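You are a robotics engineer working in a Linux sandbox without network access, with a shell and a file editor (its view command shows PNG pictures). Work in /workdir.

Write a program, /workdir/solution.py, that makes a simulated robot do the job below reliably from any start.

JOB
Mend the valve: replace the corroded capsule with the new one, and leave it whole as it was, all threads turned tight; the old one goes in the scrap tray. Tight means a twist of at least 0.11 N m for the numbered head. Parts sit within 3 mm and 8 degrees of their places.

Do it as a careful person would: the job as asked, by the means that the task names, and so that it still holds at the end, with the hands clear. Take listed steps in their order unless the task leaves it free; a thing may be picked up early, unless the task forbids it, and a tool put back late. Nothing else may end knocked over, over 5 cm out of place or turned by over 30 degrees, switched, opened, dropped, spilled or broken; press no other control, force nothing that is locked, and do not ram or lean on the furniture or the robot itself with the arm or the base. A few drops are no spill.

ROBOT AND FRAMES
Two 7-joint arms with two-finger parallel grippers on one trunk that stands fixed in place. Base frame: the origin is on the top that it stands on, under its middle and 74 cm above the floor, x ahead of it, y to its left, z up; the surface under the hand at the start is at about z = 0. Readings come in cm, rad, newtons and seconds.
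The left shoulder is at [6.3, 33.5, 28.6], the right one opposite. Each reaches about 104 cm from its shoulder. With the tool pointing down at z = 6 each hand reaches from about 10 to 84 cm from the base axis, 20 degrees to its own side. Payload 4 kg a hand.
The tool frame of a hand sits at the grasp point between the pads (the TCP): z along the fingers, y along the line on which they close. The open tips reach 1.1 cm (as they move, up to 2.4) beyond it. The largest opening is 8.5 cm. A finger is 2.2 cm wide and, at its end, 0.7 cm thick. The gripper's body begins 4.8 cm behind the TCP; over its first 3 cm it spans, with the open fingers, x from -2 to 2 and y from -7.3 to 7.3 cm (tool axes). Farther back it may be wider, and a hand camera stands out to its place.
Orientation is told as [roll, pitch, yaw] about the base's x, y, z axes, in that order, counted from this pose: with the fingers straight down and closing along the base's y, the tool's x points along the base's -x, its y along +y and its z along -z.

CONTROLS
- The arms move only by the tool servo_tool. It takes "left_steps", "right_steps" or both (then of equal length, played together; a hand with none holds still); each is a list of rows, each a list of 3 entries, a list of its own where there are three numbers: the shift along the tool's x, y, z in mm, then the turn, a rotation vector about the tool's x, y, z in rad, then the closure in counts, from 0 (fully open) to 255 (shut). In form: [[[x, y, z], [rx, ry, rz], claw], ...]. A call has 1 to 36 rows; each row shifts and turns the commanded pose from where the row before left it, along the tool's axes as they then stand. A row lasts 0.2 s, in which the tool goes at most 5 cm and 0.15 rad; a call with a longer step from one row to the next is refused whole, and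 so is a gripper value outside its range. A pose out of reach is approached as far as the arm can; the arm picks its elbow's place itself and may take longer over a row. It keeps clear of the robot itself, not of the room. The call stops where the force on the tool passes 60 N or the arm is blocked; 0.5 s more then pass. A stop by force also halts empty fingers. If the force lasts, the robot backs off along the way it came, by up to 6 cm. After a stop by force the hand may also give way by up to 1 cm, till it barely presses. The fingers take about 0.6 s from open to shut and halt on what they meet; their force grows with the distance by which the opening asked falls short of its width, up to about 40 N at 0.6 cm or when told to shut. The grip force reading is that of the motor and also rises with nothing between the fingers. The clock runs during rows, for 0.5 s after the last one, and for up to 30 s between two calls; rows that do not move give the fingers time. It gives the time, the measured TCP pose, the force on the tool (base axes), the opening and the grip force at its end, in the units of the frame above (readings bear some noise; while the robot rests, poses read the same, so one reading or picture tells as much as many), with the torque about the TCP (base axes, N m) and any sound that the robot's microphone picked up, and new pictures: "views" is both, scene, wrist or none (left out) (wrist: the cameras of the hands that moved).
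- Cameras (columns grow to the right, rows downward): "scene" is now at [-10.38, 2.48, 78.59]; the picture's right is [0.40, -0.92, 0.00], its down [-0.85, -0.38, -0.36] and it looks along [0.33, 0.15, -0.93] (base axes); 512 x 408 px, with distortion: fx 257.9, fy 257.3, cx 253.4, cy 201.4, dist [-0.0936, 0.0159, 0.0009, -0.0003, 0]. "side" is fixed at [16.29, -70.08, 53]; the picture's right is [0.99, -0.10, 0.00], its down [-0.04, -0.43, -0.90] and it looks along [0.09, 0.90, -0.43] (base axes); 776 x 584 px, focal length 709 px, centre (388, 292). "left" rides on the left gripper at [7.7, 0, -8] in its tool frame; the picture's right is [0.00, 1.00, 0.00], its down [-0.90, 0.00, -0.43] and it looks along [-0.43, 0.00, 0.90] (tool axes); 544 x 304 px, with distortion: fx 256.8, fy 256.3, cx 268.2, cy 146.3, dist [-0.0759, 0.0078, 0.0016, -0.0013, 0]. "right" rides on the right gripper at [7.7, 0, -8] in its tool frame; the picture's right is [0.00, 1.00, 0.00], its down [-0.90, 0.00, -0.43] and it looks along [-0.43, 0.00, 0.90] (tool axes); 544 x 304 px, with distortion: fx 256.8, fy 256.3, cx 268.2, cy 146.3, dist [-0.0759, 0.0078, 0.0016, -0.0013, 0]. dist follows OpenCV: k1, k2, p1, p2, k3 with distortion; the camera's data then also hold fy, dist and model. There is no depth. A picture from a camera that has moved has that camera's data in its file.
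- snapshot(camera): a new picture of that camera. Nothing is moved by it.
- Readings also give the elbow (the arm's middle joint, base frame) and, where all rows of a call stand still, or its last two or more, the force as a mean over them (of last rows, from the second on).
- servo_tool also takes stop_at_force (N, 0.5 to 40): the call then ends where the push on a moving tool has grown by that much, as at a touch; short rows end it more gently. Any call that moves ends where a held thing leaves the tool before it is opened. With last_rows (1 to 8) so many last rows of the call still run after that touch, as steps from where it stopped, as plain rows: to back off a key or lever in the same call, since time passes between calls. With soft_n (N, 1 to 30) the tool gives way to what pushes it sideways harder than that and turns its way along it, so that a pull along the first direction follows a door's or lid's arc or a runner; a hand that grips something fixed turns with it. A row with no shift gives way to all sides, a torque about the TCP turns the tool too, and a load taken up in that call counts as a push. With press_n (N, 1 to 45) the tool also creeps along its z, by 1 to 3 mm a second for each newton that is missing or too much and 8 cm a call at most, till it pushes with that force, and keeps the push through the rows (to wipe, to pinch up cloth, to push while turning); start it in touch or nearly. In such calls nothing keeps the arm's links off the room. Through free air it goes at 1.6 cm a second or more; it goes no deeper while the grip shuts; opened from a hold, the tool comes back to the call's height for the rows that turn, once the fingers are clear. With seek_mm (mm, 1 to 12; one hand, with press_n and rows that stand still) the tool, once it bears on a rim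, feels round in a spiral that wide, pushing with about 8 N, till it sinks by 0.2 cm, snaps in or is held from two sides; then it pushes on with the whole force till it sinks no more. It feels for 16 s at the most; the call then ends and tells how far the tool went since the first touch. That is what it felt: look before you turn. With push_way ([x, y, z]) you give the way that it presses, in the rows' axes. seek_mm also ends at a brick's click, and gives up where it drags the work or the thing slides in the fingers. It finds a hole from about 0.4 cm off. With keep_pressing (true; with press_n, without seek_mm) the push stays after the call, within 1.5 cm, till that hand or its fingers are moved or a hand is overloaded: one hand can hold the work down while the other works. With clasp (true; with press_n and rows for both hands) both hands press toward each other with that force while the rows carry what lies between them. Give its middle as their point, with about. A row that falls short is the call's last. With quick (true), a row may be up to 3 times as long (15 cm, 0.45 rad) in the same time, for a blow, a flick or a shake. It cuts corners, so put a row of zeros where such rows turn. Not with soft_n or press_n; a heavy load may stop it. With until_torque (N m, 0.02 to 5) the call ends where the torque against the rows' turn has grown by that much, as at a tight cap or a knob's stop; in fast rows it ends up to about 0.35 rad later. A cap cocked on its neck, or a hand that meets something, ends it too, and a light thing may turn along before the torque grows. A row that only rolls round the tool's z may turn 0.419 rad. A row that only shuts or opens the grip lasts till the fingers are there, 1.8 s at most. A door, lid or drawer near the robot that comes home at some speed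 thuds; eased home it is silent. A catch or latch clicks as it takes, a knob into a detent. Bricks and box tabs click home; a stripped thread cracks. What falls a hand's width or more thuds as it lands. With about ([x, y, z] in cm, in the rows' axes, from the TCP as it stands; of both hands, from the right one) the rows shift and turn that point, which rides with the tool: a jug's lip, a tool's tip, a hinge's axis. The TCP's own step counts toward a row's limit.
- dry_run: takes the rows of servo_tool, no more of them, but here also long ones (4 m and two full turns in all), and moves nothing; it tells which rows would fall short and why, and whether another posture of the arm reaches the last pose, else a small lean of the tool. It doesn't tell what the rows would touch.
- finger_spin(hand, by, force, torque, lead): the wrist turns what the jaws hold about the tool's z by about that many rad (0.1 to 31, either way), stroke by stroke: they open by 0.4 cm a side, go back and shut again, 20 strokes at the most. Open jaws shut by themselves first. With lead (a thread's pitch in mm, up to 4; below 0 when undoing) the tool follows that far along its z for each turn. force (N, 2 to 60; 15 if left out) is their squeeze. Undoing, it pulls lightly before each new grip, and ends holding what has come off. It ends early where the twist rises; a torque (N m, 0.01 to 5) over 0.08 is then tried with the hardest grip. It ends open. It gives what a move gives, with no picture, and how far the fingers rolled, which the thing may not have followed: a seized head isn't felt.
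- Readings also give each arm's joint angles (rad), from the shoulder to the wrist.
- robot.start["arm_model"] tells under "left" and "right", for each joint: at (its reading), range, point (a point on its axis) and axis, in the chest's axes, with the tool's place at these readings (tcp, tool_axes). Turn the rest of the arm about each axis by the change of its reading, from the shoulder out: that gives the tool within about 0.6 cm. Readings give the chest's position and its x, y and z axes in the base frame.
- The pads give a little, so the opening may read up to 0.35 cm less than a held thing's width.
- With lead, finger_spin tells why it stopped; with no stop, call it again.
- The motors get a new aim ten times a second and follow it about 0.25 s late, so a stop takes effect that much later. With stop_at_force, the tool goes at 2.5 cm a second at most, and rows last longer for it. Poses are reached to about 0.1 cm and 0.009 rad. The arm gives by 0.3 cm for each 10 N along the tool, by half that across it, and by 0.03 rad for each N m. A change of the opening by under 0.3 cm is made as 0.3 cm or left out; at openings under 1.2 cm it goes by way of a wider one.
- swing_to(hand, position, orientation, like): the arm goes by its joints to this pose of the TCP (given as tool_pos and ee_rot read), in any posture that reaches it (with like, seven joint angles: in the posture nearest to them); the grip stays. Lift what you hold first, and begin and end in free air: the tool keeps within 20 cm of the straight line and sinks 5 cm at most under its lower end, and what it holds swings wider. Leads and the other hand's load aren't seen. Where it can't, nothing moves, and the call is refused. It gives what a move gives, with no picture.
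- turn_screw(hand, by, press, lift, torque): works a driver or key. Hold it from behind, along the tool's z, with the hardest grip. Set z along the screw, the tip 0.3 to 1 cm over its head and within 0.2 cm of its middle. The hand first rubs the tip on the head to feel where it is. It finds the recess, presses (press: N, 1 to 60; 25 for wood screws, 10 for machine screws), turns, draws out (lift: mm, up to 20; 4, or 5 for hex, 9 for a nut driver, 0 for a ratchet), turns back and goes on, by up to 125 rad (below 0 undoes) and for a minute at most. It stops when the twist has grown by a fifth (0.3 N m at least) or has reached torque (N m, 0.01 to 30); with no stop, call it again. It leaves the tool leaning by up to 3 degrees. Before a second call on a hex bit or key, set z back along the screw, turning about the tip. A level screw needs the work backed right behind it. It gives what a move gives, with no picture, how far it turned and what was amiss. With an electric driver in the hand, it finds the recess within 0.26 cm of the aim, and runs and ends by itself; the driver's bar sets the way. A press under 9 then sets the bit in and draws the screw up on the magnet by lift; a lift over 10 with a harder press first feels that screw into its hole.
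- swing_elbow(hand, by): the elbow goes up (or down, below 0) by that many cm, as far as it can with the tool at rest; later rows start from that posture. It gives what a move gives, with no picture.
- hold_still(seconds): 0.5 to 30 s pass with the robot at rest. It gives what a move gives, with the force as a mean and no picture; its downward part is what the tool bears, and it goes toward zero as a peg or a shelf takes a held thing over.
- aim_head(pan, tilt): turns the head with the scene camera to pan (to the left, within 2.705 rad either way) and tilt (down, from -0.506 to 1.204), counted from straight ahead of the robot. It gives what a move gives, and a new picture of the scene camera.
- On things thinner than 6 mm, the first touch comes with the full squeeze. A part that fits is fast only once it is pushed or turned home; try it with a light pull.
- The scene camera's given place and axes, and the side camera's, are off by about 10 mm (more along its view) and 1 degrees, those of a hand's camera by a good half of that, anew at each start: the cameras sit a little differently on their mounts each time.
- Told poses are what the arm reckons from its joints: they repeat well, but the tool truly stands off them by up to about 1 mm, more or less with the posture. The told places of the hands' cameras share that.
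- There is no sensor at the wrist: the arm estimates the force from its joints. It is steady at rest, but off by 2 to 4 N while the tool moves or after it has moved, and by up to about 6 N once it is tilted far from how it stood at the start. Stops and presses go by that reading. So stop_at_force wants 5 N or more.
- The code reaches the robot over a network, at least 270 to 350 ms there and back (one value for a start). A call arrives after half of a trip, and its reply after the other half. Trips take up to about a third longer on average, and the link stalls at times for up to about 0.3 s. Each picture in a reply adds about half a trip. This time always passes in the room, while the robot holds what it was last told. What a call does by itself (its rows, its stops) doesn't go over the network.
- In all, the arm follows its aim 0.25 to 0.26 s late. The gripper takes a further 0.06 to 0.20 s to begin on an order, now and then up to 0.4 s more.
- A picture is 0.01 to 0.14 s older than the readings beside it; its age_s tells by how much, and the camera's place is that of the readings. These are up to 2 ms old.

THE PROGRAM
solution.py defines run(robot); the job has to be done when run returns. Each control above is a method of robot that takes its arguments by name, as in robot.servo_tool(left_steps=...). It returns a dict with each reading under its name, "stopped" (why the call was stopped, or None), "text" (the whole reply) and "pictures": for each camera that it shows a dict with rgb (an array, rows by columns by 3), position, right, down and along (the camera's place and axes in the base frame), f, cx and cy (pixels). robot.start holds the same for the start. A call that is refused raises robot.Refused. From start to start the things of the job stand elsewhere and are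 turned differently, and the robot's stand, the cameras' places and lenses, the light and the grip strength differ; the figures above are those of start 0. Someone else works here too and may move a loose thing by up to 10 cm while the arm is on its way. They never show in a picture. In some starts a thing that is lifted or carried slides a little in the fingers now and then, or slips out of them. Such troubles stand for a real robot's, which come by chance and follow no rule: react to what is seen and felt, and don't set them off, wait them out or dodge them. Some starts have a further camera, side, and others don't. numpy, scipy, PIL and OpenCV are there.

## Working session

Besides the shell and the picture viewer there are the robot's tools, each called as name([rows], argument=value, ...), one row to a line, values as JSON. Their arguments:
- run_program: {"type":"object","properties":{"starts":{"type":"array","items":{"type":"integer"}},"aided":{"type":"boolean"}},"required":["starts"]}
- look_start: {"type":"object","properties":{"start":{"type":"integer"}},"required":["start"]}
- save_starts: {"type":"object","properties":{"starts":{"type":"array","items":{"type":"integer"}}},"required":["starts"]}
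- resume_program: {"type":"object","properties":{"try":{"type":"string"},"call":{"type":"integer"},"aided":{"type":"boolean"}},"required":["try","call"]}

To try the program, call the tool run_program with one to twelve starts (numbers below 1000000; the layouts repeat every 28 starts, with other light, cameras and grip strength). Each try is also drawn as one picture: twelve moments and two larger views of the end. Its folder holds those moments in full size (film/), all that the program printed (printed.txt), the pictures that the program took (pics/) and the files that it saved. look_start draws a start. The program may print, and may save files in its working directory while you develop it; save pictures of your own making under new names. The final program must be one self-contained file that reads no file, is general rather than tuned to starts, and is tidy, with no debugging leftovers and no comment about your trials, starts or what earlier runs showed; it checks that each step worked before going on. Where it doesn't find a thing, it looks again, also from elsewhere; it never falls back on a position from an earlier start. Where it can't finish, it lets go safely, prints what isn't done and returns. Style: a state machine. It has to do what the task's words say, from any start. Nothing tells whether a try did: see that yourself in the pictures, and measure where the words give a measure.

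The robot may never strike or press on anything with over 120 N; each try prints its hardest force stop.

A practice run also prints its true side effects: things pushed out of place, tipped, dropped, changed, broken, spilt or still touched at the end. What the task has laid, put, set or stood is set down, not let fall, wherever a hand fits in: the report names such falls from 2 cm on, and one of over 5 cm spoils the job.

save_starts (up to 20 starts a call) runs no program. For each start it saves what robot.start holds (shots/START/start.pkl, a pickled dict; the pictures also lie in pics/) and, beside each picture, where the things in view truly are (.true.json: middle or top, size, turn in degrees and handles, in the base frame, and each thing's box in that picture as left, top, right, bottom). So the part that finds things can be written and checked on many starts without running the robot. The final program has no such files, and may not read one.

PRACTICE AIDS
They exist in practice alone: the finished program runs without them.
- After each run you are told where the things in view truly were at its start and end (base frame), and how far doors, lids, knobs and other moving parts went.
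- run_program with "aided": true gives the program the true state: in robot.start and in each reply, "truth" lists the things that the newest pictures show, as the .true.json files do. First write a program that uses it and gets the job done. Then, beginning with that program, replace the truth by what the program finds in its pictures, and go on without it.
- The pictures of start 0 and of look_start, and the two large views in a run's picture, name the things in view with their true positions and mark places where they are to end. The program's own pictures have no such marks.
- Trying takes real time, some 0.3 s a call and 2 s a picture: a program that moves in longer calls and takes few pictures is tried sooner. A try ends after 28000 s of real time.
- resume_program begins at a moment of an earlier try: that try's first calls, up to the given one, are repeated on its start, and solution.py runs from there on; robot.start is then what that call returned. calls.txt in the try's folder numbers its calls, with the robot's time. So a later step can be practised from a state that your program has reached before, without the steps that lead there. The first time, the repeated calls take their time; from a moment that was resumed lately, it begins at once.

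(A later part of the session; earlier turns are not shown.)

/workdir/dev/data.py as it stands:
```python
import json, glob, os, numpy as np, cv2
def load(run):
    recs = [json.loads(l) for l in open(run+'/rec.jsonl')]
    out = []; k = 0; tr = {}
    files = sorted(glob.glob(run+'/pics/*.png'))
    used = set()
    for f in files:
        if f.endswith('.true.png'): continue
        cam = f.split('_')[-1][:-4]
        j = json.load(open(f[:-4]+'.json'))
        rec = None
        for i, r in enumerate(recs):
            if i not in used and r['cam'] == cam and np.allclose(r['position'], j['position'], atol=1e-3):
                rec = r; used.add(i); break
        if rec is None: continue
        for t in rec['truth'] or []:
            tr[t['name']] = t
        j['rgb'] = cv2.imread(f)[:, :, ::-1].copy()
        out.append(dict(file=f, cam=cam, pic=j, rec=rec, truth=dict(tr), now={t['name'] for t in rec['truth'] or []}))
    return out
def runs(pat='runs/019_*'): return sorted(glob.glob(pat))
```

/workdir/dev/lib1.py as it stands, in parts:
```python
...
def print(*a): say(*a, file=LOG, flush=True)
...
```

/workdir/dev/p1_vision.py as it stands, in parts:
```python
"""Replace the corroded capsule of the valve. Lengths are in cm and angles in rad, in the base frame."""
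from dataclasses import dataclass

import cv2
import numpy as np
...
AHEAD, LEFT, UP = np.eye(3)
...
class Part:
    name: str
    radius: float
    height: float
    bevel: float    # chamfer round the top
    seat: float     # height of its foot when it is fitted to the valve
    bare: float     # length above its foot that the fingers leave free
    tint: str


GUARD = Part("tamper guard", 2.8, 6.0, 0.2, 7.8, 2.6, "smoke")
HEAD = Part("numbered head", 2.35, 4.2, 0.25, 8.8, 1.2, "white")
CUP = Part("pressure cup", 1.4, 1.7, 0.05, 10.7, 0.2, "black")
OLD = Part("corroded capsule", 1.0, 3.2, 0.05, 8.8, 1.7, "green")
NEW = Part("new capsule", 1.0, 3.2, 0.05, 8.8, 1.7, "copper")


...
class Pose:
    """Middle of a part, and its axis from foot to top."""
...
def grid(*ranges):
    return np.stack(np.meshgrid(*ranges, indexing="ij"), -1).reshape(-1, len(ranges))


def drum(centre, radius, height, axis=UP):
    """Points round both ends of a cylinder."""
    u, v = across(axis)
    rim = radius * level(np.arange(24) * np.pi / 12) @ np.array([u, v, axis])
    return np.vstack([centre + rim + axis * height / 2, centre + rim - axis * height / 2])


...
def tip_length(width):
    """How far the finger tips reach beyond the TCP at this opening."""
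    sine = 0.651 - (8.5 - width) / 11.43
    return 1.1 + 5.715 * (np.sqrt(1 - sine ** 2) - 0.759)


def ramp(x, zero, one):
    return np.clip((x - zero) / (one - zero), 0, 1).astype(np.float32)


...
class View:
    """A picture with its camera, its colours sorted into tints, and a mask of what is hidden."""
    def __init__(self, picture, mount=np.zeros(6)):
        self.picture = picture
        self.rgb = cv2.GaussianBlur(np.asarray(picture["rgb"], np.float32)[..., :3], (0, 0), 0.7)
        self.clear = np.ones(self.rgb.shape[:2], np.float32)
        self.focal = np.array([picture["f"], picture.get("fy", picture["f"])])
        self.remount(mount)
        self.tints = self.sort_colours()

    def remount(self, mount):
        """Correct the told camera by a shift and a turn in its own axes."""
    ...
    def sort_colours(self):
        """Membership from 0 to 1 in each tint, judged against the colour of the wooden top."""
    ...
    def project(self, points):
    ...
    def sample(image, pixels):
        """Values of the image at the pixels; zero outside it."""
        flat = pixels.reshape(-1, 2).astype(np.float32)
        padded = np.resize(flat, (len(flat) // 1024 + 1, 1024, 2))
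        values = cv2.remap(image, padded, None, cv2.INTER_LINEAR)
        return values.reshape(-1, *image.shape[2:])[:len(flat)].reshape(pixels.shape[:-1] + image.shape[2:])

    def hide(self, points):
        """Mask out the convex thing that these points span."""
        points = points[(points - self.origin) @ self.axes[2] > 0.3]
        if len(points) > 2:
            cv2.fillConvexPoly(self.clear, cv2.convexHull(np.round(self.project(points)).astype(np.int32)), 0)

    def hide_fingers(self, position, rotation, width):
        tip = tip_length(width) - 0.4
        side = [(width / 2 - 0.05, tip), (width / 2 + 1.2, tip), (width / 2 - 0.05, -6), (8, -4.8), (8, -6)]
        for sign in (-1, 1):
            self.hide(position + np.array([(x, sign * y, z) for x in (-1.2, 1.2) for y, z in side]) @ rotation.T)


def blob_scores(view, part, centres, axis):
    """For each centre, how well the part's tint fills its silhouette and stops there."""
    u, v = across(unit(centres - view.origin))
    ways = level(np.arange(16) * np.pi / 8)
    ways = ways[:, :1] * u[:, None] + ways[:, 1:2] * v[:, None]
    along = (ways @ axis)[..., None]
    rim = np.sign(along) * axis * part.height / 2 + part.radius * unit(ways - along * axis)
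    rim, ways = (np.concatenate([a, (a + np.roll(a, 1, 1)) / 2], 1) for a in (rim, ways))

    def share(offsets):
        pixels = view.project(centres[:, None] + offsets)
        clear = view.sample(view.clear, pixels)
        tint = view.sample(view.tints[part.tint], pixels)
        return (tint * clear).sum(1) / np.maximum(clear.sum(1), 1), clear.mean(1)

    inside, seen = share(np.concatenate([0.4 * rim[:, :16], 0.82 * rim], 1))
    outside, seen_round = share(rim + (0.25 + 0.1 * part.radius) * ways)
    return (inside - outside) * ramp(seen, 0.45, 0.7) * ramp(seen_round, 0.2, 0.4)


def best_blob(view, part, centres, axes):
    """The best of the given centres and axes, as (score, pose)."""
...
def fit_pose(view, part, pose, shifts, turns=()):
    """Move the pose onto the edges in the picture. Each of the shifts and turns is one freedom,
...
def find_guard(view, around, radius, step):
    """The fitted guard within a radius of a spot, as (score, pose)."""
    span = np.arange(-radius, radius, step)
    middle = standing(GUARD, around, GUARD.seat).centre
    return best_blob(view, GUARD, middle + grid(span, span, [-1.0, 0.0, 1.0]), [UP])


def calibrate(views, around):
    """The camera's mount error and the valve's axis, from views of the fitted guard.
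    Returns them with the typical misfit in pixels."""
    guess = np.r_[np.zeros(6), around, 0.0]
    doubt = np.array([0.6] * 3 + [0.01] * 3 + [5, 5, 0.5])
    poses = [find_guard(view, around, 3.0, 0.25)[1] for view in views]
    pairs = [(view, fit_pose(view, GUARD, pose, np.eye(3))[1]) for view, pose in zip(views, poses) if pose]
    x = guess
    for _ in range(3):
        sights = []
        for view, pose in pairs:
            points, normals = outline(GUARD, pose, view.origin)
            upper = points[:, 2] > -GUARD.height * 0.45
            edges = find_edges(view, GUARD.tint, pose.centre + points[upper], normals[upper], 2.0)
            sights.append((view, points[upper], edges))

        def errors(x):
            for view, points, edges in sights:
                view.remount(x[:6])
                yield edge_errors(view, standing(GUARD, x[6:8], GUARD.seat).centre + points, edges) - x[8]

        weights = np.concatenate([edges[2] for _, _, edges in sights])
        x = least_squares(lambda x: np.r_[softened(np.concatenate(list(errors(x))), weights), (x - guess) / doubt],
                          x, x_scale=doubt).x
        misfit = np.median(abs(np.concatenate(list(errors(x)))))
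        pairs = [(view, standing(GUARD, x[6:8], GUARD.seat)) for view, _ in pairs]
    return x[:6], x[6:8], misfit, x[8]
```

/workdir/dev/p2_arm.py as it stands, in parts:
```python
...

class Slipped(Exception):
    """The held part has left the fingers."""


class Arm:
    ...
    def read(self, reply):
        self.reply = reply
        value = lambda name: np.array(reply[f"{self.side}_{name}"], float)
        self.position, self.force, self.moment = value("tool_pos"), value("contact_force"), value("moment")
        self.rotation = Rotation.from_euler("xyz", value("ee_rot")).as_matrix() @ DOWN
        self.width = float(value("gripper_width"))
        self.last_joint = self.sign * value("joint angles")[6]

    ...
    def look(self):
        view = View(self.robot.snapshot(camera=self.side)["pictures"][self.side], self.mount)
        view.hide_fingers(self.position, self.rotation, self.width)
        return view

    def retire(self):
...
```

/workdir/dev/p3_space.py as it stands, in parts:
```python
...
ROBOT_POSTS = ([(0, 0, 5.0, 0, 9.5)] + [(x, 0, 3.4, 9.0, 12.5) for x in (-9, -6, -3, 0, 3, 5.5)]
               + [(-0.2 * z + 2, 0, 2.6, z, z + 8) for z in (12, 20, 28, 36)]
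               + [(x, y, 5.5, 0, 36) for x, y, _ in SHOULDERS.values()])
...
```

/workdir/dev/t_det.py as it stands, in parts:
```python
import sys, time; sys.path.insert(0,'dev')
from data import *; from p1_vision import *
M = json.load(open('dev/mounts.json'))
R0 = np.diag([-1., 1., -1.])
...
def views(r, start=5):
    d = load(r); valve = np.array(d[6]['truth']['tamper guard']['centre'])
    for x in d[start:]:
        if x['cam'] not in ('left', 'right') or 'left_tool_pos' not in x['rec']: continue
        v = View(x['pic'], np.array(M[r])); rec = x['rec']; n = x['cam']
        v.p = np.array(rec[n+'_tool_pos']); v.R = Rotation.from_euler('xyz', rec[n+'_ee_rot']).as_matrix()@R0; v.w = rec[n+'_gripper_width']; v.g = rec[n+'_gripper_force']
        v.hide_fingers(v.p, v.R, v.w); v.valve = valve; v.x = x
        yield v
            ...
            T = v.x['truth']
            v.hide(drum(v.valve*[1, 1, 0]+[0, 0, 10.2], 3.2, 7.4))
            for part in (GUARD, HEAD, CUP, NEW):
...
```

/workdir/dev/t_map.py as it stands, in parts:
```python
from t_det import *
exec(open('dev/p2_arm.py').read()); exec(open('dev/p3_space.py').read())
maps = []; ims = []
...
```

View /workdir/start0/pics/000_scene.png

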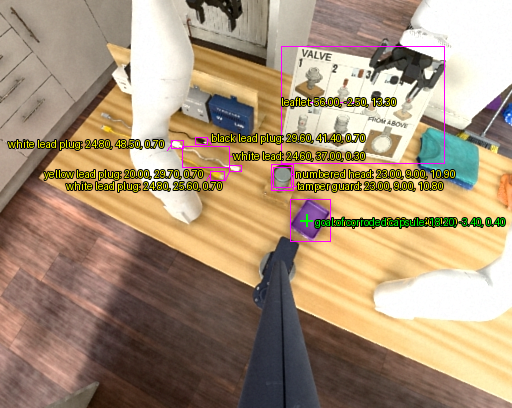

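View /workdir/start0/pics/000_side.png

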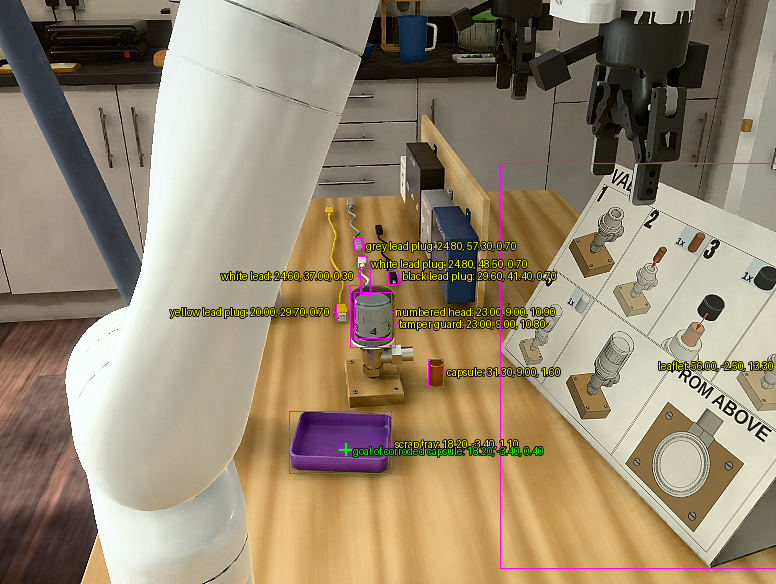

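```bash
cd /workdir && python - <<'EOF'
import re
s = open('dev/p1_vision.py').read()
s = s.replace('''from dataclasses import dataclass

import cv2''', '''import copy
from collections import Counter
from dataclasses import dataclass
from enum import Enum, auto

import cv2''')
s = s.replace('''    bare: float     # length above its foot that the fingers leave free
    tint: str


GUARD = Part("tamper guard", 2.8, 6.0, 0.2, 7.8, 2.6, "smoke")
HEAD = Part("numbered head", 2.35, 4.2, 0.25, 8.8, 1.2, "white")
CUP = Part("pressure cup", 1.4, 1.7, 0.05, 10.7, 0.2, "black")
OLD = Part("corroded capsule", 1.0, 3.2, 0.05, 8.8, 1.7, "green")
NEW = Part("new capsule", 1.0, 3.2, 0.05, 8.8, 1.7, "copper")
''', '''    rest: float     # height of its foot when it is only set on
    entry: float    # height below which its foot can meet the valve
    bare: float     # length above its foot that the fingers leave free
    tint: str


GUARD = Part("tamper guard", 2.8, 6.0, 0.2, 7.8, 8.1, 13.0, 2.6, "smoke")
HEAD = Part("numbered head", 2.35, 4.2, 0.25, 8.8, 9.7, 12.4, 1.2, "white")
CUP = Part("pressure cup", 1.4, 1.7, 0.05, 10.7, 10.7, 12.0, 0.2, "black")
OLD = Part("corroded capsule", 1.0, 3.2, 0.05, 8.8, 8.8, 10.2, 1.7, "green")
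NEW = Part("new capsule", 1.0, 3.2, 0.05, 8.8, 8.8, 10.2, 1.7, "copper")
''')
s = s.replace('''        self.tints = self.sort_colours()
''', '''        self.tints = self.sort_colours()
        self.tints["ground"] = np.maximum(self.tints["wood"], self.tints["purple"])
''')
s = s.replace('''    def hide(self, points):
        """Mask out the convex thing that these points span."""
        points = points[(points - self.origin) @ self.axes[2] > 0.3]
        if len(points) > 2:
            cv2.fillConvexPoly(self.clear, cv2.convexHull(np.round(self.project(points)).astype(np.int32)), 0)

    def hide_fingers(self, position, rotation, width):
        tip = tip_length(width) - 0.4
        side = [(width / 2 - 0.05, tip), (width / 2 + 1.2, tip), (width / 2 - 0.05, -6), (8, -4.8), (8, -6)]
        for sign in (-1, 1):
            self.hide(position + np.array([(x, sign * y, z) for x in (-1.2, 1.2) for y, z in side]) @ rotation.T)
''', '''    def share(self, tint, points):
        """How much of the tint shows at the points in sight, and how many of them are in sight."""
        pixels = self.project(points)
        clear = self.sample(self.clear, pixels)
        return (self.sample(self.tints[tint], pixels) * clear).sum(-1) / np.maximum(clear.sum(-1), 1), clear.mean(-1)

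    def without(self, things):
        """This view with convex things masked out, each given by the points that span it."""
        view = copy.copy(self)
        view.clear = self.clear.copy()
        for points in things:
            points = points[(points - self.origin) @ self.axes[2] > 0.3]
            if len(points) > 2:
                cv2.fillConvexPoly(view.clear, cv2.convexHull(np.round(self.project(points)).astype(np.int32)), 0)
        return view
''')
s = s.replace('''    """For each centre, how well the part's tint fills its silhouette and stops there."""''', '''    """For each centre, how well the part's tint fills its silhouette and gives way to the ground round it."""''')
s = s.replace('''
    def share(offsets):
        pixels = view.project(centres[:, None] + offsets)
        clear = view.sample(view.clear, pixels)
        tint = view.sample(view.tints[part.tint], pixels)
        return (tint * clear).sum(1) / np.maximum(clear.sum(1), 1), clear.mean(1)

    inside, seen = share(np.concatenate([0.4 * rim[:, :16], 0.82 * rim], 1))
    outside, seen_round = share(rim + (0.25 + 0.1 * part.radius) * ways)
    return (inside - outside) * ramp(seen, 0.45, 0.7) * ramp(seen_round, 0.2, 0.4)
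''', '''    inside, seen = view.share(part.tint, centres[:, None] + np.concatenate([0.4 * rim[:, :16], 0.82 * rim], 1))
    outside, seen_round = view.share(part.tint, centres[:, None] + rim + (0.25 + 0.1 * part.radius) * ways)
    ground, _ = view.share("ground", centres[:, None] + rim + 0.9 * ways)
    return (inside - outside) * ramp(seen, 0.45, 0.7) * ramp(seen_round, 0.2, 0.4) * ramp(ground, 0.1, 0.4)
''')
s = s.replace('''    return x[:6], x[6:8], misfit, x[8]''', '''    return x[:6], np.r_[x[6:8], 0.0], misfit''')
s = s.replace('''guess = np.r_[np.zeros(6), around, 0.0]''', '''guess = np.r_[np.zeros(6), around[:2], 0.0]''')
open('dev/p1_vision.py','w').write(s)

s = open('dev/p2_arm.py').read()
s = s.replace('''        view = View(self.robot.snapshot(camera=self.side)["pictures"][self.side], self.mount)
        view.hide_fingers(self.position, self.rotation, self.width)
        return view
''', '''        view = View(self.robot.snapshot(camera=self.side)["pictures"][self.side], self.mount)
        return view.without(self.position + finger_corners(self.width) @ self.rotation.transpose())
''').replace('self.rotation.transpose()', 'self.rotation.T')
s = s.replace('''class Slipped(Exception):''', '''def finger_corners(width):
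    """Points that span each of the two fingers, in the tool's axes."""
    inner, tip = width / 2 - 0.05, tip_length(width) - 0.4
    side = [(inner, tip), (inner + 1.25, tip), (inner, -6), (8, -4.8), (8, -6)]
    return np.array([[(x, sign * y, z) for x in (-1.2, 1.2) for y, z in side] for sign in (-1, 1)])


class Slipped(Exception):''')
open('dev/p2_arm.py','w').write(s)
s = open('dev/t_det.py').read()
s = s.replace("from data import *; from p1_vision import *", "from data import *; from p1_vision import *\nexec(open('dev/p2_arm.py').read()); exec(open('dev/p3_space.py').read())")
s = s.replace("v.hide_fingers(v.p, v.R, v.w); v.valve", "v = v.without(v.p+finger_corners(v.w)@v.R.T); v.valve")
s = s.replace("v.hide(drum(v.valve*[1, 1, 0]+[0, 0, 10.2], 3.2, 7.4))", "v = v.without([drum(v.valve*[1, 1, 0]+[0, 0, 8], 3.3, 12)]+[drum(np.array([x, y, (a+b)/2]), r, b-a) for x, y, r, a, b in ROBOT_POSTS])")
open('dev/t_det.py','w').write(s)
EOF
cat > dev/t_scene.py <<'EOF'
from t_det import *
import pickle
np.set_printoptions(precision=2, suppress=True, linewidth=200)
def find_tray(view):
    xs, ys = np.arange(-15, 60, 0.25), np.arange(-55, 55, 0.25)
    cells = grid(xs, ys, [1.6])
    purple = view.sample(view.tints["purple"] * view.clear, view.project(cells)) > 0.5
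    labels, count = ndimage.label(purple.reshape(len(xs), -1))
    out = []
    for label in range(1, count + 1):
        pts = cells[labels.ravel() == label, :2].astype(np.float32)
        if len(pts) > 300: out.append((np.round(cv2.minAreaRect(pts)[0], 1), np.round(sorted(cv2.minAreaRect(pts)[1]), 1), len(pts)/16))
    return out
pics = [(r, load(r)[4]['pic'], load(r)[6]['truth']) for r in runs()]
for i in range(28):
    st = pickle.load(open(f'shots/{i}/start.pkl', 'rb'))
    T = {}
    for f in glob.glob(f'shots/{i}/pics/*.true.json'):
        j = json.load(open(f)); j = j if isinstance(j, list) else j.get('things', j)
        for t in j: T[t['name']] = t
    pics.append((i, st['pictures']['scene'], T))
for r, pic, T in pics:
    v = View(pic); g = np.array(T['tamper guard']['centre']) if 'tamper guard' in T else np.zeros(3)
    t0 = time.time()
    v = v.without([drum(np.array([x, y, (a+b)/2]), r_, b-a) for x, y, r_, a, b in ROBOT_POSTS])
    res = []; w = v
    for k in range(2):
        sc, pose = find_guard(w, [25, 0], 30, .6)
        if pose is None: break
        res += [round(float(sc), 2), (pose.centre-g)[:2]]; w = w.without([drum(pose.centre, 3.5, 7)])
    print(r, *res, '| tray', T.get('scrap tray', {}).get('centre'), find_tray(v), round(time.time()-t0, 2))
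EOF
python dev/t_scene.py; python dev/t_det.py | tail -60
```

```text
runs/019_start101 0.86 [-0.4  0.4] 0.39 [17.  14.8] | tray [20.1, -13.0, 1.1] [(array([ 20.9, -12.4]), array([ 8.6, 11.1]), 90.8125)] 0.39
runs/019_start20 0.82 [ 0.2 -0.4] 0.33 [ 8.6 21.8] | tray [18.4, -5.0, 1.1] [(array([19.6, -5. ]), array([ 8.8, 11.7]), 98.6875)] 0.14
runs/019_start21 0.87 [-2.2  0.8] 0.38 [30.2 20.6] | tray [37.9, -14.6, 1.1] [(array([ 36.4, -14.1]), array([ 9.2, 10.8]), 95.375)] 0.36
runs/019_start22 0.9 [-1.6 -1. ] 0.41 [18.2  7.4] | tray [24.2, -10.8, 1.1] [(array([ 23. , -11.6]), array([ 8.6, 10.9]), 90.0)] 0.52
runs/019_start23 0.89 [-0.4  1.6] 0.42 [21.2  8.8] | tray [21.5, -16.0, 1.1] [(array([ 21.9, -14.2]), array([ 8.5, 11.6]), 92.375)] 0.18
runs/019_start24 0.89 [-1.6 -0.4] 0.38 [15.2 14.6] | tray [20.6, -10.7, 1.1] [(array([ 20.2, -11.2]), array([ 8.5, 11. ]), 91.4375)] 0.15
runs/019_start25 0.84 [-0.4  2. ] 0.36 [11.6 34.4] | tray [29.8, -24.3, 1.1] [(array([ 30.2, -22.8]), array([ 8.5, 11.6]), 93.9375)] 0.18
runs/019_start26 0.71 [0.8 1.2] 0.45 [-4.6 19.2] | tray [24.4, -2.2, 1.1] [(array([26. , -0.4]), array([ 8.7, 12. ]), 100.125)] 0.11
runs/019_start27 0.9 [0.2 0.2] 0.35 [24.2 12.8] | tray [21.4, -24.9, 1.1] [(array([ 22.2, -24.3]), array([ 8.7, 10.6]), 88.1875)] 0.21
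runs/019_start28 0.89 [-0.4 -0.6] 0.4 [ 7.4 18.6] | tray [18.2, -3.4, 1.1] [(array([18.8, -3.8]), array([ 8.5, 11.5]), 93.3125)] 0.19
runs/019_start30 0.91 [-0.4  0.2] 0.44 [ 8.6 38. ] | tray [11.1, -13.2, 1.1] [(array([ 11.3, -13.1]), array([ 8.7, 11.5]), 98.3125)] 0.2
runs/019_start37 0.8 [1.8 0.3] 0.44 [-3.6 -3.9] | tray [14.2, -5.5, 1.1] [(array([16.6, -4.7]), array([ 8.2, 11.1]), 87.4375)] 0.21
0 0.9 [ 0.2 -0.6] 0.4 [ 8.6 18. ] | tray [18.2, -3.4, 1.1] [(array([18.9, -3.9]), array([ 8.6, 11.5]), 95.875)] 0.2
1 0.91 [-2.2  0.6] 0.39 [13.4  7.2] | tray None [(array([ 24.5, -18.9]), array([ 8.7, 11. ]), 92.5625)] 0.23
2 0.87 [0.2 0.2] 0.43 [ 8.6 36.2] | tray None [(array([ 12.7, -13.2]), array([ 8.5, 11.1]), 92.125)] 0.21
3 0.92 [-1.6  0. ] 0.38 [15.2 13.2] | tray [24.8, -5.5, 1.1] [(array([23.9, -4.7]), array([ 8.4, 11.3]), 89.75)] 0.12
4 0.9 [-1.   1.8] 0.38 [ 24.2 -37.2] | tray [18.1, -1.6, 1.1] [(array([17.8,  0.2]), array([ 8.6, 11.2]), 92.625)] 0.24
5 0.9 [ 0.2 -1.6] 0.44 [19.4  6.2] | tray [21.0, -6.9, 1.1] [(array([22. , -8.4]), array([ 8.6, 11.5]), 95.4375)] 0.23
6 0.78 [-1.  -1.4] 0.45 [20.  7.] | tray [34.5, -7.9, 1.1] [(array([34.1, -9.2]), array([ 8.4, 11.3]), 89.8125)] 0.27
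7 0.88 [0.2 1.8] 0.42 [15.2  6. ] | tray [30.5, -2.0, 1.1] [(array([31.5, -0. ]), array([ 8.7, 11.4]), 95.0)] 0.18
8 0.85 [ 0.8 -1.4] 0.41 [20.   7.6] | tray None [(array([ 18.1, -15.1]), array([ 8.4, 11. ]), 90.125)] 0.27
9 0.77 [ 0.6 -0.3] 0.45 [  5.4 -26.7] | tray [14.2, -5.5, 1.1] [(array([14.2, -5.7]), array([ 8.1, 10.8]), 80.125)] 0.23
10 0.73 [-2.8 -0.8] 0.43 [ 4.4 28. ] | tray [21.1, -16.6, 1.1] [(array([ 19.3, -17.1]), array([ 8.9, 11.4]), 95.9375)] 0.37
11 0.82 [-0.4 -0.4] 0.39 [19.4  6.8] | tray [26.8, -9.3, 1.1] [(array([27.4, -9.8]), array([ 8.8, 11.3]), 94.0)] 0.46
12 0.97 [ 0.8 -0.6] 0.46 [18.2  6.6] | tray [27.3, -6.5, 1.1] [(array([28.9, -6.8]), array([ 8.2, 11. ]), 86.3125)] 0.25
13 0.94 [0.8 1.6] 0.4 [30.2  4. ] | tray [33.2, -11.8, 1.1] [(array([ 35.3, -10.2]), array([ 8.6, 11.8]), 97.6875)] 0.29
14 0.91 [-2.2  0.4] 0.37 [16.4  1.6] | tray [27.0, -14.1, 1.1] [(array([ 25.5, -13.8]), array([ 8.7, 11.4]), 95.1875)] 0.26
15 0.91 [-1.  -1.2] 0.43 [10.4 15.6] | tray [28.2, -2.2, 1.1] [(array([28.2, -3.8]), array([ 8.6, 11.8]), 96.75)] 0.41
16 0.93 [ 0.2 -1.8] 0.41 [ 24.8 -10.8] | tray [22.7, -7.2, 1.1] [(array([23.8, -8.6]), array([ 8.4, 11.3]), 91.625)] 0.43
17 0.9 [0.2 1. ] 0.4 [14.  7.] | tray [20.1, -13.0, 1.1] [(array([ 21.6, -11.5]), array([ 8.5, 11.1]), 90.8125)] 0.32
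18 0.89 [0.8 0.6] 0.37 [25.4  8.4] | tray [29.1, -3.5, 1.1] [(array([30.9, -2.6]), array([ 8.7, 11.7]), 96.5)] 0.25
19 0.77 [0.8 0. ] 0.38 [15.8  9.6] | tray None [(array([ 14.8, -14.3]), array([ 8.7, 11.5]), 97.0)] 0.37
20 0.84 [0.2 0.2] 0.34 [18.2 15.2] | tray [18.4, -5.0, 1.1] [(array([19.3, -4.6]), array([ 8.8, 11.6]), 97.875)] 0.22
21 0.89 [-1.6  0.8] 0.37 [29.6 20.6] | tray [37.9, -14.6, 1.1] [(array([ 36.6, -13.6]), array([ 9.2, 10.8]), 94.9375)] 0.26
22 0.88 [-2.2 -1. ] 0.41 [18.2  7.4] | tray [24.2, -10.8, 1.1] [(array([ 23. , -11.3]), array([ 8.5, 10.8]), 89.75)] 0.43
23 0.82 [0.2 1.6] 0.36 [22.4  8.8] | tray [21.5, -16.0, 1.1] [(array([ 22.1, -14.3]), array([ 8.5, 11.5]), 93.25)] 0.28
24 0.86 [-1. -1.] 0.45 [15.2 14. ] | tray [20.6, -10.7, 1.1] [(array([ 20.5, -11.4]), array([ 8.8, 11.1]), 93.4375)] 0.24
25 0.86 [1.4 1.4] 0.36 [21.2 -9.4] | tray [29.8, -24.3, 1.1] [(array([ 31.7, -23. ]), array([ 8.4, 11.7]), 93.625)] 0.4
26 0.7 [0.8 1.2] 0.41 [-4.6 19.8] | tray [24.4, -2.2, 1.1] [(array([25.9, -0.5]), array([ 8.6, 11.9]), 100.125)] 0.21
27 0.94 [ 0.8 -0.4] 0.35 [26. 11.] | tray None [(array([ 22.5, -24.8]), array([ 8.7, 10.7]), 90.0)] 0.24
FALSE pressure cup runs/019_start22/pics/249_left.png 0.82 0.54 [-8.3   9.64  0.85] [22.9  4.1 11.6]
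FALSE numbered head runs/019_start23/pics/012_left.png 0.65 0.51 [ 53.87 -23.09   2.1 ] [23.  -1.  10.9]
FALSE numbered head runs/019_start23/pics/021_left.png 0.83 0.59 [-9.32 40.71  2.1 ] [23.  -1.  10.9]
FALSE numbered head runs/019_start23/pics/040_left.png 0.88 0.56 [-9.74 39.72  2.1 ] [23.  -1.  10.9]
FALSE numbered head runs/019_start23/pics/120_left.png 0.9 0.66 [-9.98 40.18  2.1 ] [14.9  7.   2.1]
FALSE pressure cup runs/019_start23/pics/161_left.png 0.6 0.53 [36.1   2.31  0.85] [23.  -1.1 11.6]
FALSE numbered head runs/019_start24/pics/011_left.png 0.76 0.69 [ 48.81 -19.89   2.1 ] [23.   4.  10.9]
FALSE tamper guard runs/019_start24/pics/017_left.png 0.66 0.59 [38.91 44.07  3.  ] [23.   4.  10.8]
FALSE numbered head runs/019_start24/pics/036_left.png 0.93 0.54 [ 49.31 -18.76   2.1 ] [23.   4.  10.9]
FALSE pressure cup runs/019_start24/pics/039_left.png 0.6 0.62 [36.22  7.24  0.85] [99. 99. 99.]
FALSE numbered head runs/019_start24/pics/040_left.png 0.89 0.54 [-9.64 43.53  2.1 ] [23.   4.  10.9]
FALSE numbered head runs/019_start24/pics/046_left.png 0.83 0.51 [ 47.22 -10.     2.1 ] [23.   4.  10.9]
FALSE pressure cup runs/019_start24/pics/109_left.png 0.58 0.57 [36.32  7.21  0.85] [23.   4.  11.6]
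FALSE pressure cup runs/019_start24/pics/123_left.png 0.61 0.6 [36.24  7.2   0.85] [ 31.2 -13.    0.9]
FALSE numbered head runs/019_start24/pics/138_left.png 0.63 0.59 [ 48.67 -18.96   2.1 ] [31.1 -3.9  2.1]
FALSE pressure cup runs/019_start24/pics/153_left.png 0.59 0.54 [36.33  7.14  0.85] [ 31.2 -13.    0.9]
FALSE pressure cup runs/019_start24/pics/167_left.png 0.6 0.63 [36.2   7.22  0.85] [23.   4.  11.6]
FALSE pressure cup runs/019_start24/pics/170_left.png 0.55 0.7 [36.85  6.65  0.85] [23.   4.  11.6]
FALSE numbered head runs/019_start24/pics/217_left.png 1.0 0.63 [ 49.35 -18.66   2.1 ] [23.   4.  10.9]
FALSE pressure cup runs/019_start24/pics/238_left.png 0.6 0.56 [-8.43  9.62  0.85] [23.   4.  11.6]
FALSE numbered head runs/019_start25/pics/010_left.png 0.6 0.51 [ 49.22 -27.46   2.1 ] [ 23.  -11.   10.9]
FALSE numbered head runs/019_start25/pics/014_left.png 0.95 0.62 [-10.12  31.4    2.1 ] [ 23.  -11.   10.9]
FALSE numbered head runs/019_start25/pics/016_left.png 0.92 0.62 [ 51.48 -27.8    2.1 ] [ 23.  -11.   10.9]
FALSE numbered head runs/019_start25/pics/018_left.png 0.68 0.64 [-10.03  41.69   2.1 ] [ 23.  -11.   10.9]
FALSE numbered head runs/019_start25/pics/036_left.png 0.66 0.51 [-10.16  42.05   2.1 ] [ 23.  -11.   10.9]
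FALSE numbered head runs/019_start26/pics/013_right.png 0.72 0.54 [-9.29 31.53  2.1 ] [23.   9.  10.9]
FALSE pressure cup runs/019_start27/pics/005_left.png 0.62 0.57 [38.23 38.76  0.85] [99. 99. 99.]
FALSE numbered head runs/019_start27/pics/016_left.png 0.62 0.54 [55.22  2.06  2.1 ] [ 23.  -11.   10.9]
FALSE numbered head runs/019_start27/pics/019_left.png 0.76 0.66 [-9.52 36.56  2.1 ] [ 23.  -11.   10.9]
FALSE pressure cup runs/019_start27/pics/035_left.png 0.63 0.65 [30.87 23.05  0.85] [99. 99. 99.]
FALSE numbered head runs/019_start27/pics/232_left.png 0.85 0.73 [  9.87 -11.29   2.1 ] [ 23.  -11.   10.9]
FALSE pressure cup runs/019_start27/pics/236_left.png 0.66 0.68 [30.87 23.02  0.85] [ 23.1 -11.   11.6]
FALSE numbered head runs/019_start28/pics/009_right.png 0.78 0.52 [ 54.61 -19.01   2.1 ] [23.   9.  10.9]
FALSE numbered head runs/019_start28/pics/013_right.png 0.55 0.57 [-9.25 21.03  2.1 ] [23.   9.  10.9]
FALSE pressure cup runs/019_start28/pics/016_right.png 0.71 0.58 [ -8.2  -21.41   0.85] [99. 99. 99.]
FALSE tamper guard runs/019_start30/pics/014_left.png 0.6 0.51 [ 54.11 -15.33   3.  ] [ 23.  -11.   10.8]
FALSE numbered head runs/019_start30/pics/018_left.png 0.58 0.56 [-9.96 35.33  2.1 ] [ 23.  -11.   10.9]
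FALSE tamper guard runs/019_start30/pics/020_left.png 0.64 0.55 [ 54.57 -15.32   3.  ] [ 23.  -11.   10.8]
FALSE numbered head runs/019_start30/pics/037_left.png 0.61 0.66 [-9.93 35.65  2.1 ] [ 23.  -11.   10.9]
FALSE numbered head runs/019_start30/pics/134_left.png 0.7 0.51 [ 54.45 -24.23   2.1 ] [ 34.  -11.    2.1]
FALSE numbered head runs/019_start30/pics/168_left.png 1.0 0.98 [ 34.21 -11.74   2.1 ] [ 35.4 -15.5   2.1]
FALSE numbered head runs/019_start37/pics/013_left.png 0.72 0.58 [  3.63 -17.25   2.1 ] [18.4  5.7 10.9]
FALSE pressure cup runs/019_start37/pics/017_left.png 0.57 0.65 [ 37.34 -21.49   0.85] [99. 99. 99.]
0.036921899122734594
('new capsule', 'false', '') 173 blob [0.   0.   0.   0.28 0.62] edge [0.   0.   0.   0.29 0.63]
('new capsule', 'true', 'far') 168 blob [0.03 0.72 0.91 0.99 1.  ] edge [0.03 0.81 1.   1.   1.02] mean [-0.11 -0.  ] sd [0.21 0.15] max [1.37 0.98]
('new capsule', 'true', 'hi') 12 blob [0.76 0.8  0.89 0.96 0.96] edge [0.84 0.88 0.94 0.98 1.  ] mean [-0.05  0.  ] sd [0.07 0.06] max [0.18 0.1 ]
('new capsule', 'true', 'lo') 12 blob [0.9  0.92 0.98 1.   1.  ] edge [0.86 0.88 0.97 0.98 0.99] mean [-0.05 -0.01] sd [0.03 0.04] max [0.1  0.09]
('numbered head', 'false', '') 251 blob [0.   0.3  0.53 0.78 1.  ] edge [0.02 0.09 0.34 0.6  0.98]
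('numbered head', 'true', 'far') 84 blob [0.64 0.8  1.   1.   1.  ] edge [0.33 0.66 0.93 1.   1.01] mean [-0.05 -0.01] sd [0.19 0.17] max [1.14 1.37]
('numbered head', 'true', 'hi') 21 blob [0.96 0.98 1.   1.   1.  ] edge [0.77 0.86 0.96 1.   1.  ] mean [-0.01 -0.01] sd [0.06 0.05] max [0.12 0.09]
('numbered head', 'true', 'lo') 9 blob [0.88 0.9  1.   1.   1.  ] edge [0.63 0.79 0.97 1.   1.  ] mean [-0.01 -0.02] sd [0.04 0.04] max [0.08 0.1 ]
('pressure cup', 'false', '') 291 blob [0.09 0.31 0.45 0.57 0.82] edge [0.04 0.18 0.34 0.53 0.95]
('pressure cup', 'true', 'far') 44 blob [0.44 0.64 0.88 0.98 1.  ] edge [0.72 0.89 0.99 1.   1.02] mean [-0.07  0.03] sd [0.14 0.19] max [0.44 0.97]
('pressure cup', 'true', 'hi') 21 blob [0.66 0.69 0.82 0.92 0.93] edge [0.87 0.89 0.93 0.98 1.  ] mean [-0.04  0.01] sd [0.04 0.05] max [0.09 0.11]
('pressure cup', 'true', 'lo') 9 blob [0.54 0.71 0.82 0.97 1.  ] edge [0.34 0.62 0.86 0.92 0.97] mean [0.05 0.02] sd [0.26 0.05] max [0.77 0.1 ]
('tamper guard', 'false', '') 198 blob [0.22 0.33 0.47 0.62 0.83] edge [0.03 0.06 0.23 0.42 0.6 ]
('tamper guard', 'true', 'far') 137 blob [0.45 0.77 0.92 0.99 1.  ] edge [0.19 0.53 0.78 0.88 1.03] mean [-0.09  0.03] sd [0.11 0.29] max [0.49 1.11]
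('tamper guard', 'true', 'hi') 21 blob [0.84 0.88 0.92 0.97 0.98] edge [0.62 0.64 0.69 0.71 0.73] mean [0.04 0.02] sd [0.06 0.04] max [0.15 0.11]
('tamper guard', 'true', 'lo') 9 blob [0.8  0.81 0.84 0.92 0.93] edge [0.51 0.56 0.63 0.75 0.75] mean [-0.04  0.01] sd [0.07 0.05] max [0.21 0.1 ]
```

```bash
cd /workdir && cat > dev/t_old.py <<'EOF'
from t_det import *
np.set_printoptions(precision=2, suppress=True, linewidth=200)
ims = []
for r in runs():
    k = 0
    for v in views(r):
        t = v.x['truth'].get('corroded capsule')
        if not t or 'corroded capsule' not in v.x['now'] or t['centre'][2] > 3 or v.g > 8: continue
        c = np.array(t['centre'])
        if np.linalg.norm(c[:2]-v.p[:2]) > 3: continue
        G = grid(np.arange(-4, 4, .25), np.arange(-4, 4, .25), [0])+c
        sc, pose = best_blob(v, OLD, G, [UP])
        q, pose = fit_pose(v, OLD, pose, [AHEAD, LEFT]) if pose else (0, Pose(c*0, UP))
        print(v.x['file'], v.p, round(sc, 2), round(q, 2), pose.centre-c)
        u = np.round(v.project(c)).astype(int); im = np.pad(v.x['pic']['rgb'], ((50, 50), (50, 50), (0, 0)))[u[1]+10:u[1]+90, u[0]+10:u[0]+90, ::-1]
        g = np.pad(v.tints['green'], 50)[u[1]+10:u[1]+90, u[0]+10:u[0]+90]
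        ims.append(cv2.resize(np.hstack([im, cv2.cvtColor((g*255).astype(np.uint8), cv2.COLOR_GRAY2BGR)]), None, fx=2, fy=2, interpolation=cv2.INTER_CUBIC))
while len(ims) % 3: ims.append(ims[0]*0)
cv2.imwrite('v/old.png', np.vstack([np.hstack(ims[i:i+3]) for i in range(0, len(ims), 3)]))
EOF
python dev/t_old.py; grep -h "heard" runs/019_*/log.txt | cut -c1-260 | head -60
```

```text
runs/019_start101/pics/133_left.png [ 20.11 -13.06  22.02] 0.41 0.75 [-0.03  0.13  0.  ]
runs/019_start20/pics/132_right.png [18.49 -5.03 21.97] 0.46 0.88 [ 0.05 -0.02  0.  ]
runs/019_start21/pics/135_left.png [ 38.03 -14.27  22.02] 0.66 0.71 [-0.02  0.13  0.  ]
runs/019_start22/pics/137_left.png [ 24.3  -10.71  21.93] 0.83 0.73 [-0.05  0.09  0.  ]
runs/019_start23/pics/134_left.png [ 21.69 -16.14  22.1 ] 0.53 0.65 [-0.05  0.36  0.  ]
runs/019_start24/pics/135_left.png [ 20.81 -10.79  21.95] 0.82 0.78 [-0.07  0.09  0.  ]
runs/019_start26/pics/141_right.png [24.46 -2.3  22.04] 0.95 0.89 [ 0.03 -0.05  0.  ]
runs/019_start27/pics/135_left.png [ 21.67 -24.8   22.01] 0.67 0.57 [0.22 0.75 0.  ]
runs/019_start28/pics/142_right.png [18.39 -3.67 22.03] 0.66 0.89 [ 0.04 -0.04  0.  ]
runs/019_start30/pics/134_left.png [ 11.09 -13.23  22.03] 0.31 0.73 [-0.04  0.14  0.  ]
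runs/019_start37/pics/143_left.png [14.22 -5.59 21.91] 0.56 0.95 [-0.14  0.    0.  ]
 46.3 [22.96, -1.03, 15.1] [0.002, -0.002, 1.225] F [-0.6, -0.3, -2.4] Mz -0.13 q3,7 -0.798 0.349 w 5.52 g 43.8  ['heard: pop']
 442.4 [22.91, -1.12, 12.56] [-0.004, 0.002, 1.225] F [-5.7, 6.6, 30.4] Mz 0.18 q3,7 -0.255 0.648 w 5.52 g 43.5  ['heard: snap']
 45.6 [23.02, 4.03, 15.09] [-0.004, 0.002, -1.191] F [-0.2, 0.4, -0.2] Mz 0.08 q3,7 -0.548 0.508 w 5.57 g 41.8  ['heard: pop']
 45.2 [22.99, -10.99, 15.1] [-0.002, 0.0, 1.131] F [0.7, 0.0, -0.5] Mz -0.11 q3,7 -0.18 0.707 w 5.57 g 39.5  ['heard: pop']
 49.4 [23.05, 4.03, 15.05] [-0.001, 0.0, 1.284] F [2.0, -0.3, -1.6] Mz -0.17 q3,7 -0.604 0.517 w 5.42 g 38.7  ['heard: pop']
 474.1 [22.99, 4.01, 12.38] [0.001, -0.003, 1.299] F [2.0, 3.5, 21.5] Mz 0.14 q3,7 -0.44 0.534 w 5.42 g 39.5  ['heard: snap']
 45.1 [22.99, -0.98, 15.04] [0.0, 0.002, 1.218] F [-1.9, -1.7, -0.3] Mz -0.09 q3,7 -0.632 0.466 w 5.51 g 40.8  ['heard: pop']
 445.0 [23.0, -0.97, 12.42] [0.0, 0.0, 1.232] F [-3.7, 8.5, 30.6] Mz 0.08 q3,7 -0.141 0.719 w 5.51 g 41.2  ['heard: snap']
 46.8 [23.06, 4.01, 15.03] [-0.002, -0.001, 1.284] F [1.0, -0.1, -1.5] Mz -0.13 q3,7 -0.829 0.368 w 5.43 g 38.8  ['heard: pop']
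 426.4 [23.02, 4.08, 12.62] [0.002, -0.002, 1.295] F [-4.2, 9.1, 32.1] Mz 0.15 q3,7 -0.548 0.476 w 5.43 g 39.8  ['heard: snap']
 44.6 [23.0, -11.05, 15.08] [0.002, 0.002, 1.129] F [0.3, 1.2, -0.5] Mz -0.29 q3,7 -0.368 0.602 w 5.55 g 46.2  ['heard: pop']
 43.5 [23.01, 9.01, 15.07] [-0.002, 0.0, -1.145] F [1.1, -1.6, -0.6] Mz -0.19 q3,7 -0.157 0.726 w 5.55 g 37.0  ['heard: pop']
 446.6 [23.0, 8.97, 12.68] [0.0, 0.0, -1.141] F [0.0, -7.4, 24.8] Mz 0.04 q3,7 -0.351 0.59 w 5.55 g 36.3  ['heard: snap']
 43.9 [22.95, -11.0, 15.12] [-0.002, 0.002, 1.129] F [0.6, 1.1, -1.0] Mz 0.14 q3,7 0.021 0.824 w 5.56 g 48.7  ['heard: pop']
 443.6 [22.96, -11.04, 12.65] [0.0, 0.007, 1.135] F [-0.8, 10.2, 29.7] Mz -0.13 q3,7 0.147 0.906 w 5.56 g 49.7  ['heard: snap']
 46.8 [23.03, 8.96, 15.02] [0.0, 0.001, -1.143] F [-0.2, 0.8, -0.4] Mz -0.11 q3,7 -0.133 0.744 w 5.57 g 38.2  ['heard: pop']
 444.4 [23.02, 8.91, 12.51] [0.002, 0.002, -1.138] F [-1.6, -5.7, 24.6] Mz -0.13 q3,7 -0.511 0.485 w 5.57 g 38.9  ['heard: snap']
 42.4 [23.03, -10.99, 15.1] [0.001, 0.0, 1.127] F [0.2, 0.1, 0.9] Mz -0.1 q3,7 0.269 0.972 w 5.55 g 41.9  ['heard: pop']
 428.5 [22.97, -11.05, 12.59] [-0.004, 0.006, 1.135] F [-2.5, 8.6, 30.3] Mz 0.01 q3,7 0.183 0.927 w 5.55 g 42.9  ['heard: snap']
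 49.4 [18.4, 5.74, 15.08] [-0.005, 0.0, 1.183] F [-0.7, 0.6, -2.3] Mz -0.02 q3,7 -1.297 0.033 w 5.55 g 41.5  ['heard: pop']
 462.5 [18.39, 5.65, 12.62] [0.002, 0.0, 1.18] F [-1.2, 5.4, 25.7] Mz -0.08 q3,7 -0.819 0.323 w 5.55 g 41.6  ['heard: snap']
```

View /workdir/v/old.png

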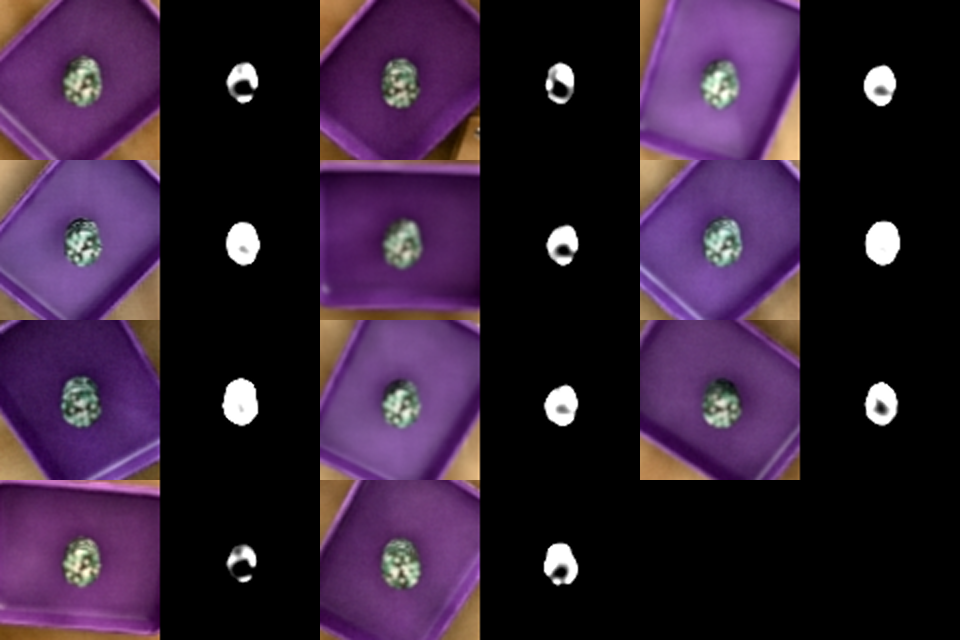

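```bash
cd /workdir && cat > dev/t_old2.py <<'EOF'
from t_det import *
np.set_printoptions(precision=2, suppress=True, linewidth=200)
for r in runs():
    for v in views(r):
        t = v.x['truth'].get('corroded capsule')
        if not t or 'corroded capsule' not in v.x['now'] or t['centre'][2] > 3 or v.g > 8: continue
        c = np.array(t['centre'])
        if np.linalg.norm(c[:2]-v.p[:2]) > 3: continue
        log = np.log(v.rgb+4); colour = np.stack([log[..., 0]-log[..., 1], log[..., 1]-log[..., 2], log[..., 1]], -1)
        wood = np.median(colour[v.tints['wood'] > .9], 0)
        P = np.vstack([drum(c, r_, h) for r_ in (.2, .5, .7) for h in (2.6, 1, 0)])
        s = v.sample(cv2.GaussianBlur(colour, (0, 0), 1.2), v.project(P))-wood
        print(r, wood, 'red', np.percentile(s[:, 0], [5, 50, 95]), 'yel', np.percentile(s[:, 1], [5, 50, 95]), 'light', np.percentile(s[:, 2], [5, 50, 95]), 'wood red 1%', np.percentile(colour[v.tints['wood'] > .5][:, 0]-wood[0], 1))
EOF
python dev/t_old2.py
```

```text
runs/019_start101 [0.31 0.52 5.  ] red [-0.42 -0.36 -0.27] yel [-0.39 -0.35 -0.28] light [-0.31  0.06  0.26] wood red 1% -0.053467773
runs/019_start20 [0.33 0.57 4.92] red [-0.5  -0.37 -0.29] yel [-0.43 -0.39 -0.35] light [-0.22 -0.02  0.16] wood red 1% -0.05942296
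runs/019_start21 [0.23 0.39 5.26] red [-0.39 -0.33 -0.26] yel [-0.33 -0.27 -0.23] light [-0.4 -0.   0.2] wood red 1% -0.10427917
runs/019_start22 [0.21 0.34 5.1 ] red [-0.4  -0.36 -0.27] yel [-0.33 -0.26 -0.24] light [-0.6  -0.03  0.19] wood red 1% -0.048483495
runs/019_start23 [0.29 0.51 4.92] red [-0.43 -0.37 -0.29] yel [-0.46 -0.38 -0.34] light [-0.44  0.13  0.28] wood red 1% -0.05620141
runs/019_start24 [0.2  0.37 5.11] red [-0.41 -0.36 -0.27] yel [-0.36 -0.3  -0.27] light [-0.32  0.04  0.22] wood red 1% -0.047571126
runs/019_start26 [0.22 0.42 4.96] red [-0.55 -0.38 -0.28] yel [-0.36 -0.32 -0.27] light [-0.32 -0.14  0.1 ] wood red 1% -0.05709455
runs/019_start27 [0.23 0.39 5.15] red [-0.4  -0.33 -0.26] yel [-0.42 -0.28 -0.24] light [-0.81 -0.07  0.16] wood red 1% -0.046918392
runs/019_start28 [0.26 0.42 5.07] red [-0.53 -0.36 -0.28] yel [-0.35 -0.3  -0.25] light [-0.91 -0.15  0.15] wood red 1% -0.058735333
runs/019_start30 [0.33 0.56 5.04] red [-0.42 -0.36 -0.28] yel [-0.39 -0.35 -0.28] light [-0.24  0.08  0.29] wood red 1% -0.061336517
runs/019_start37 [0.26 0.44 5.14] red [-0.42 -0.35 -0.26] yel [-0.31 -0.26 -0.23] light [-0.4  -0.15  0.13] wood red 1% -0.08002063
```

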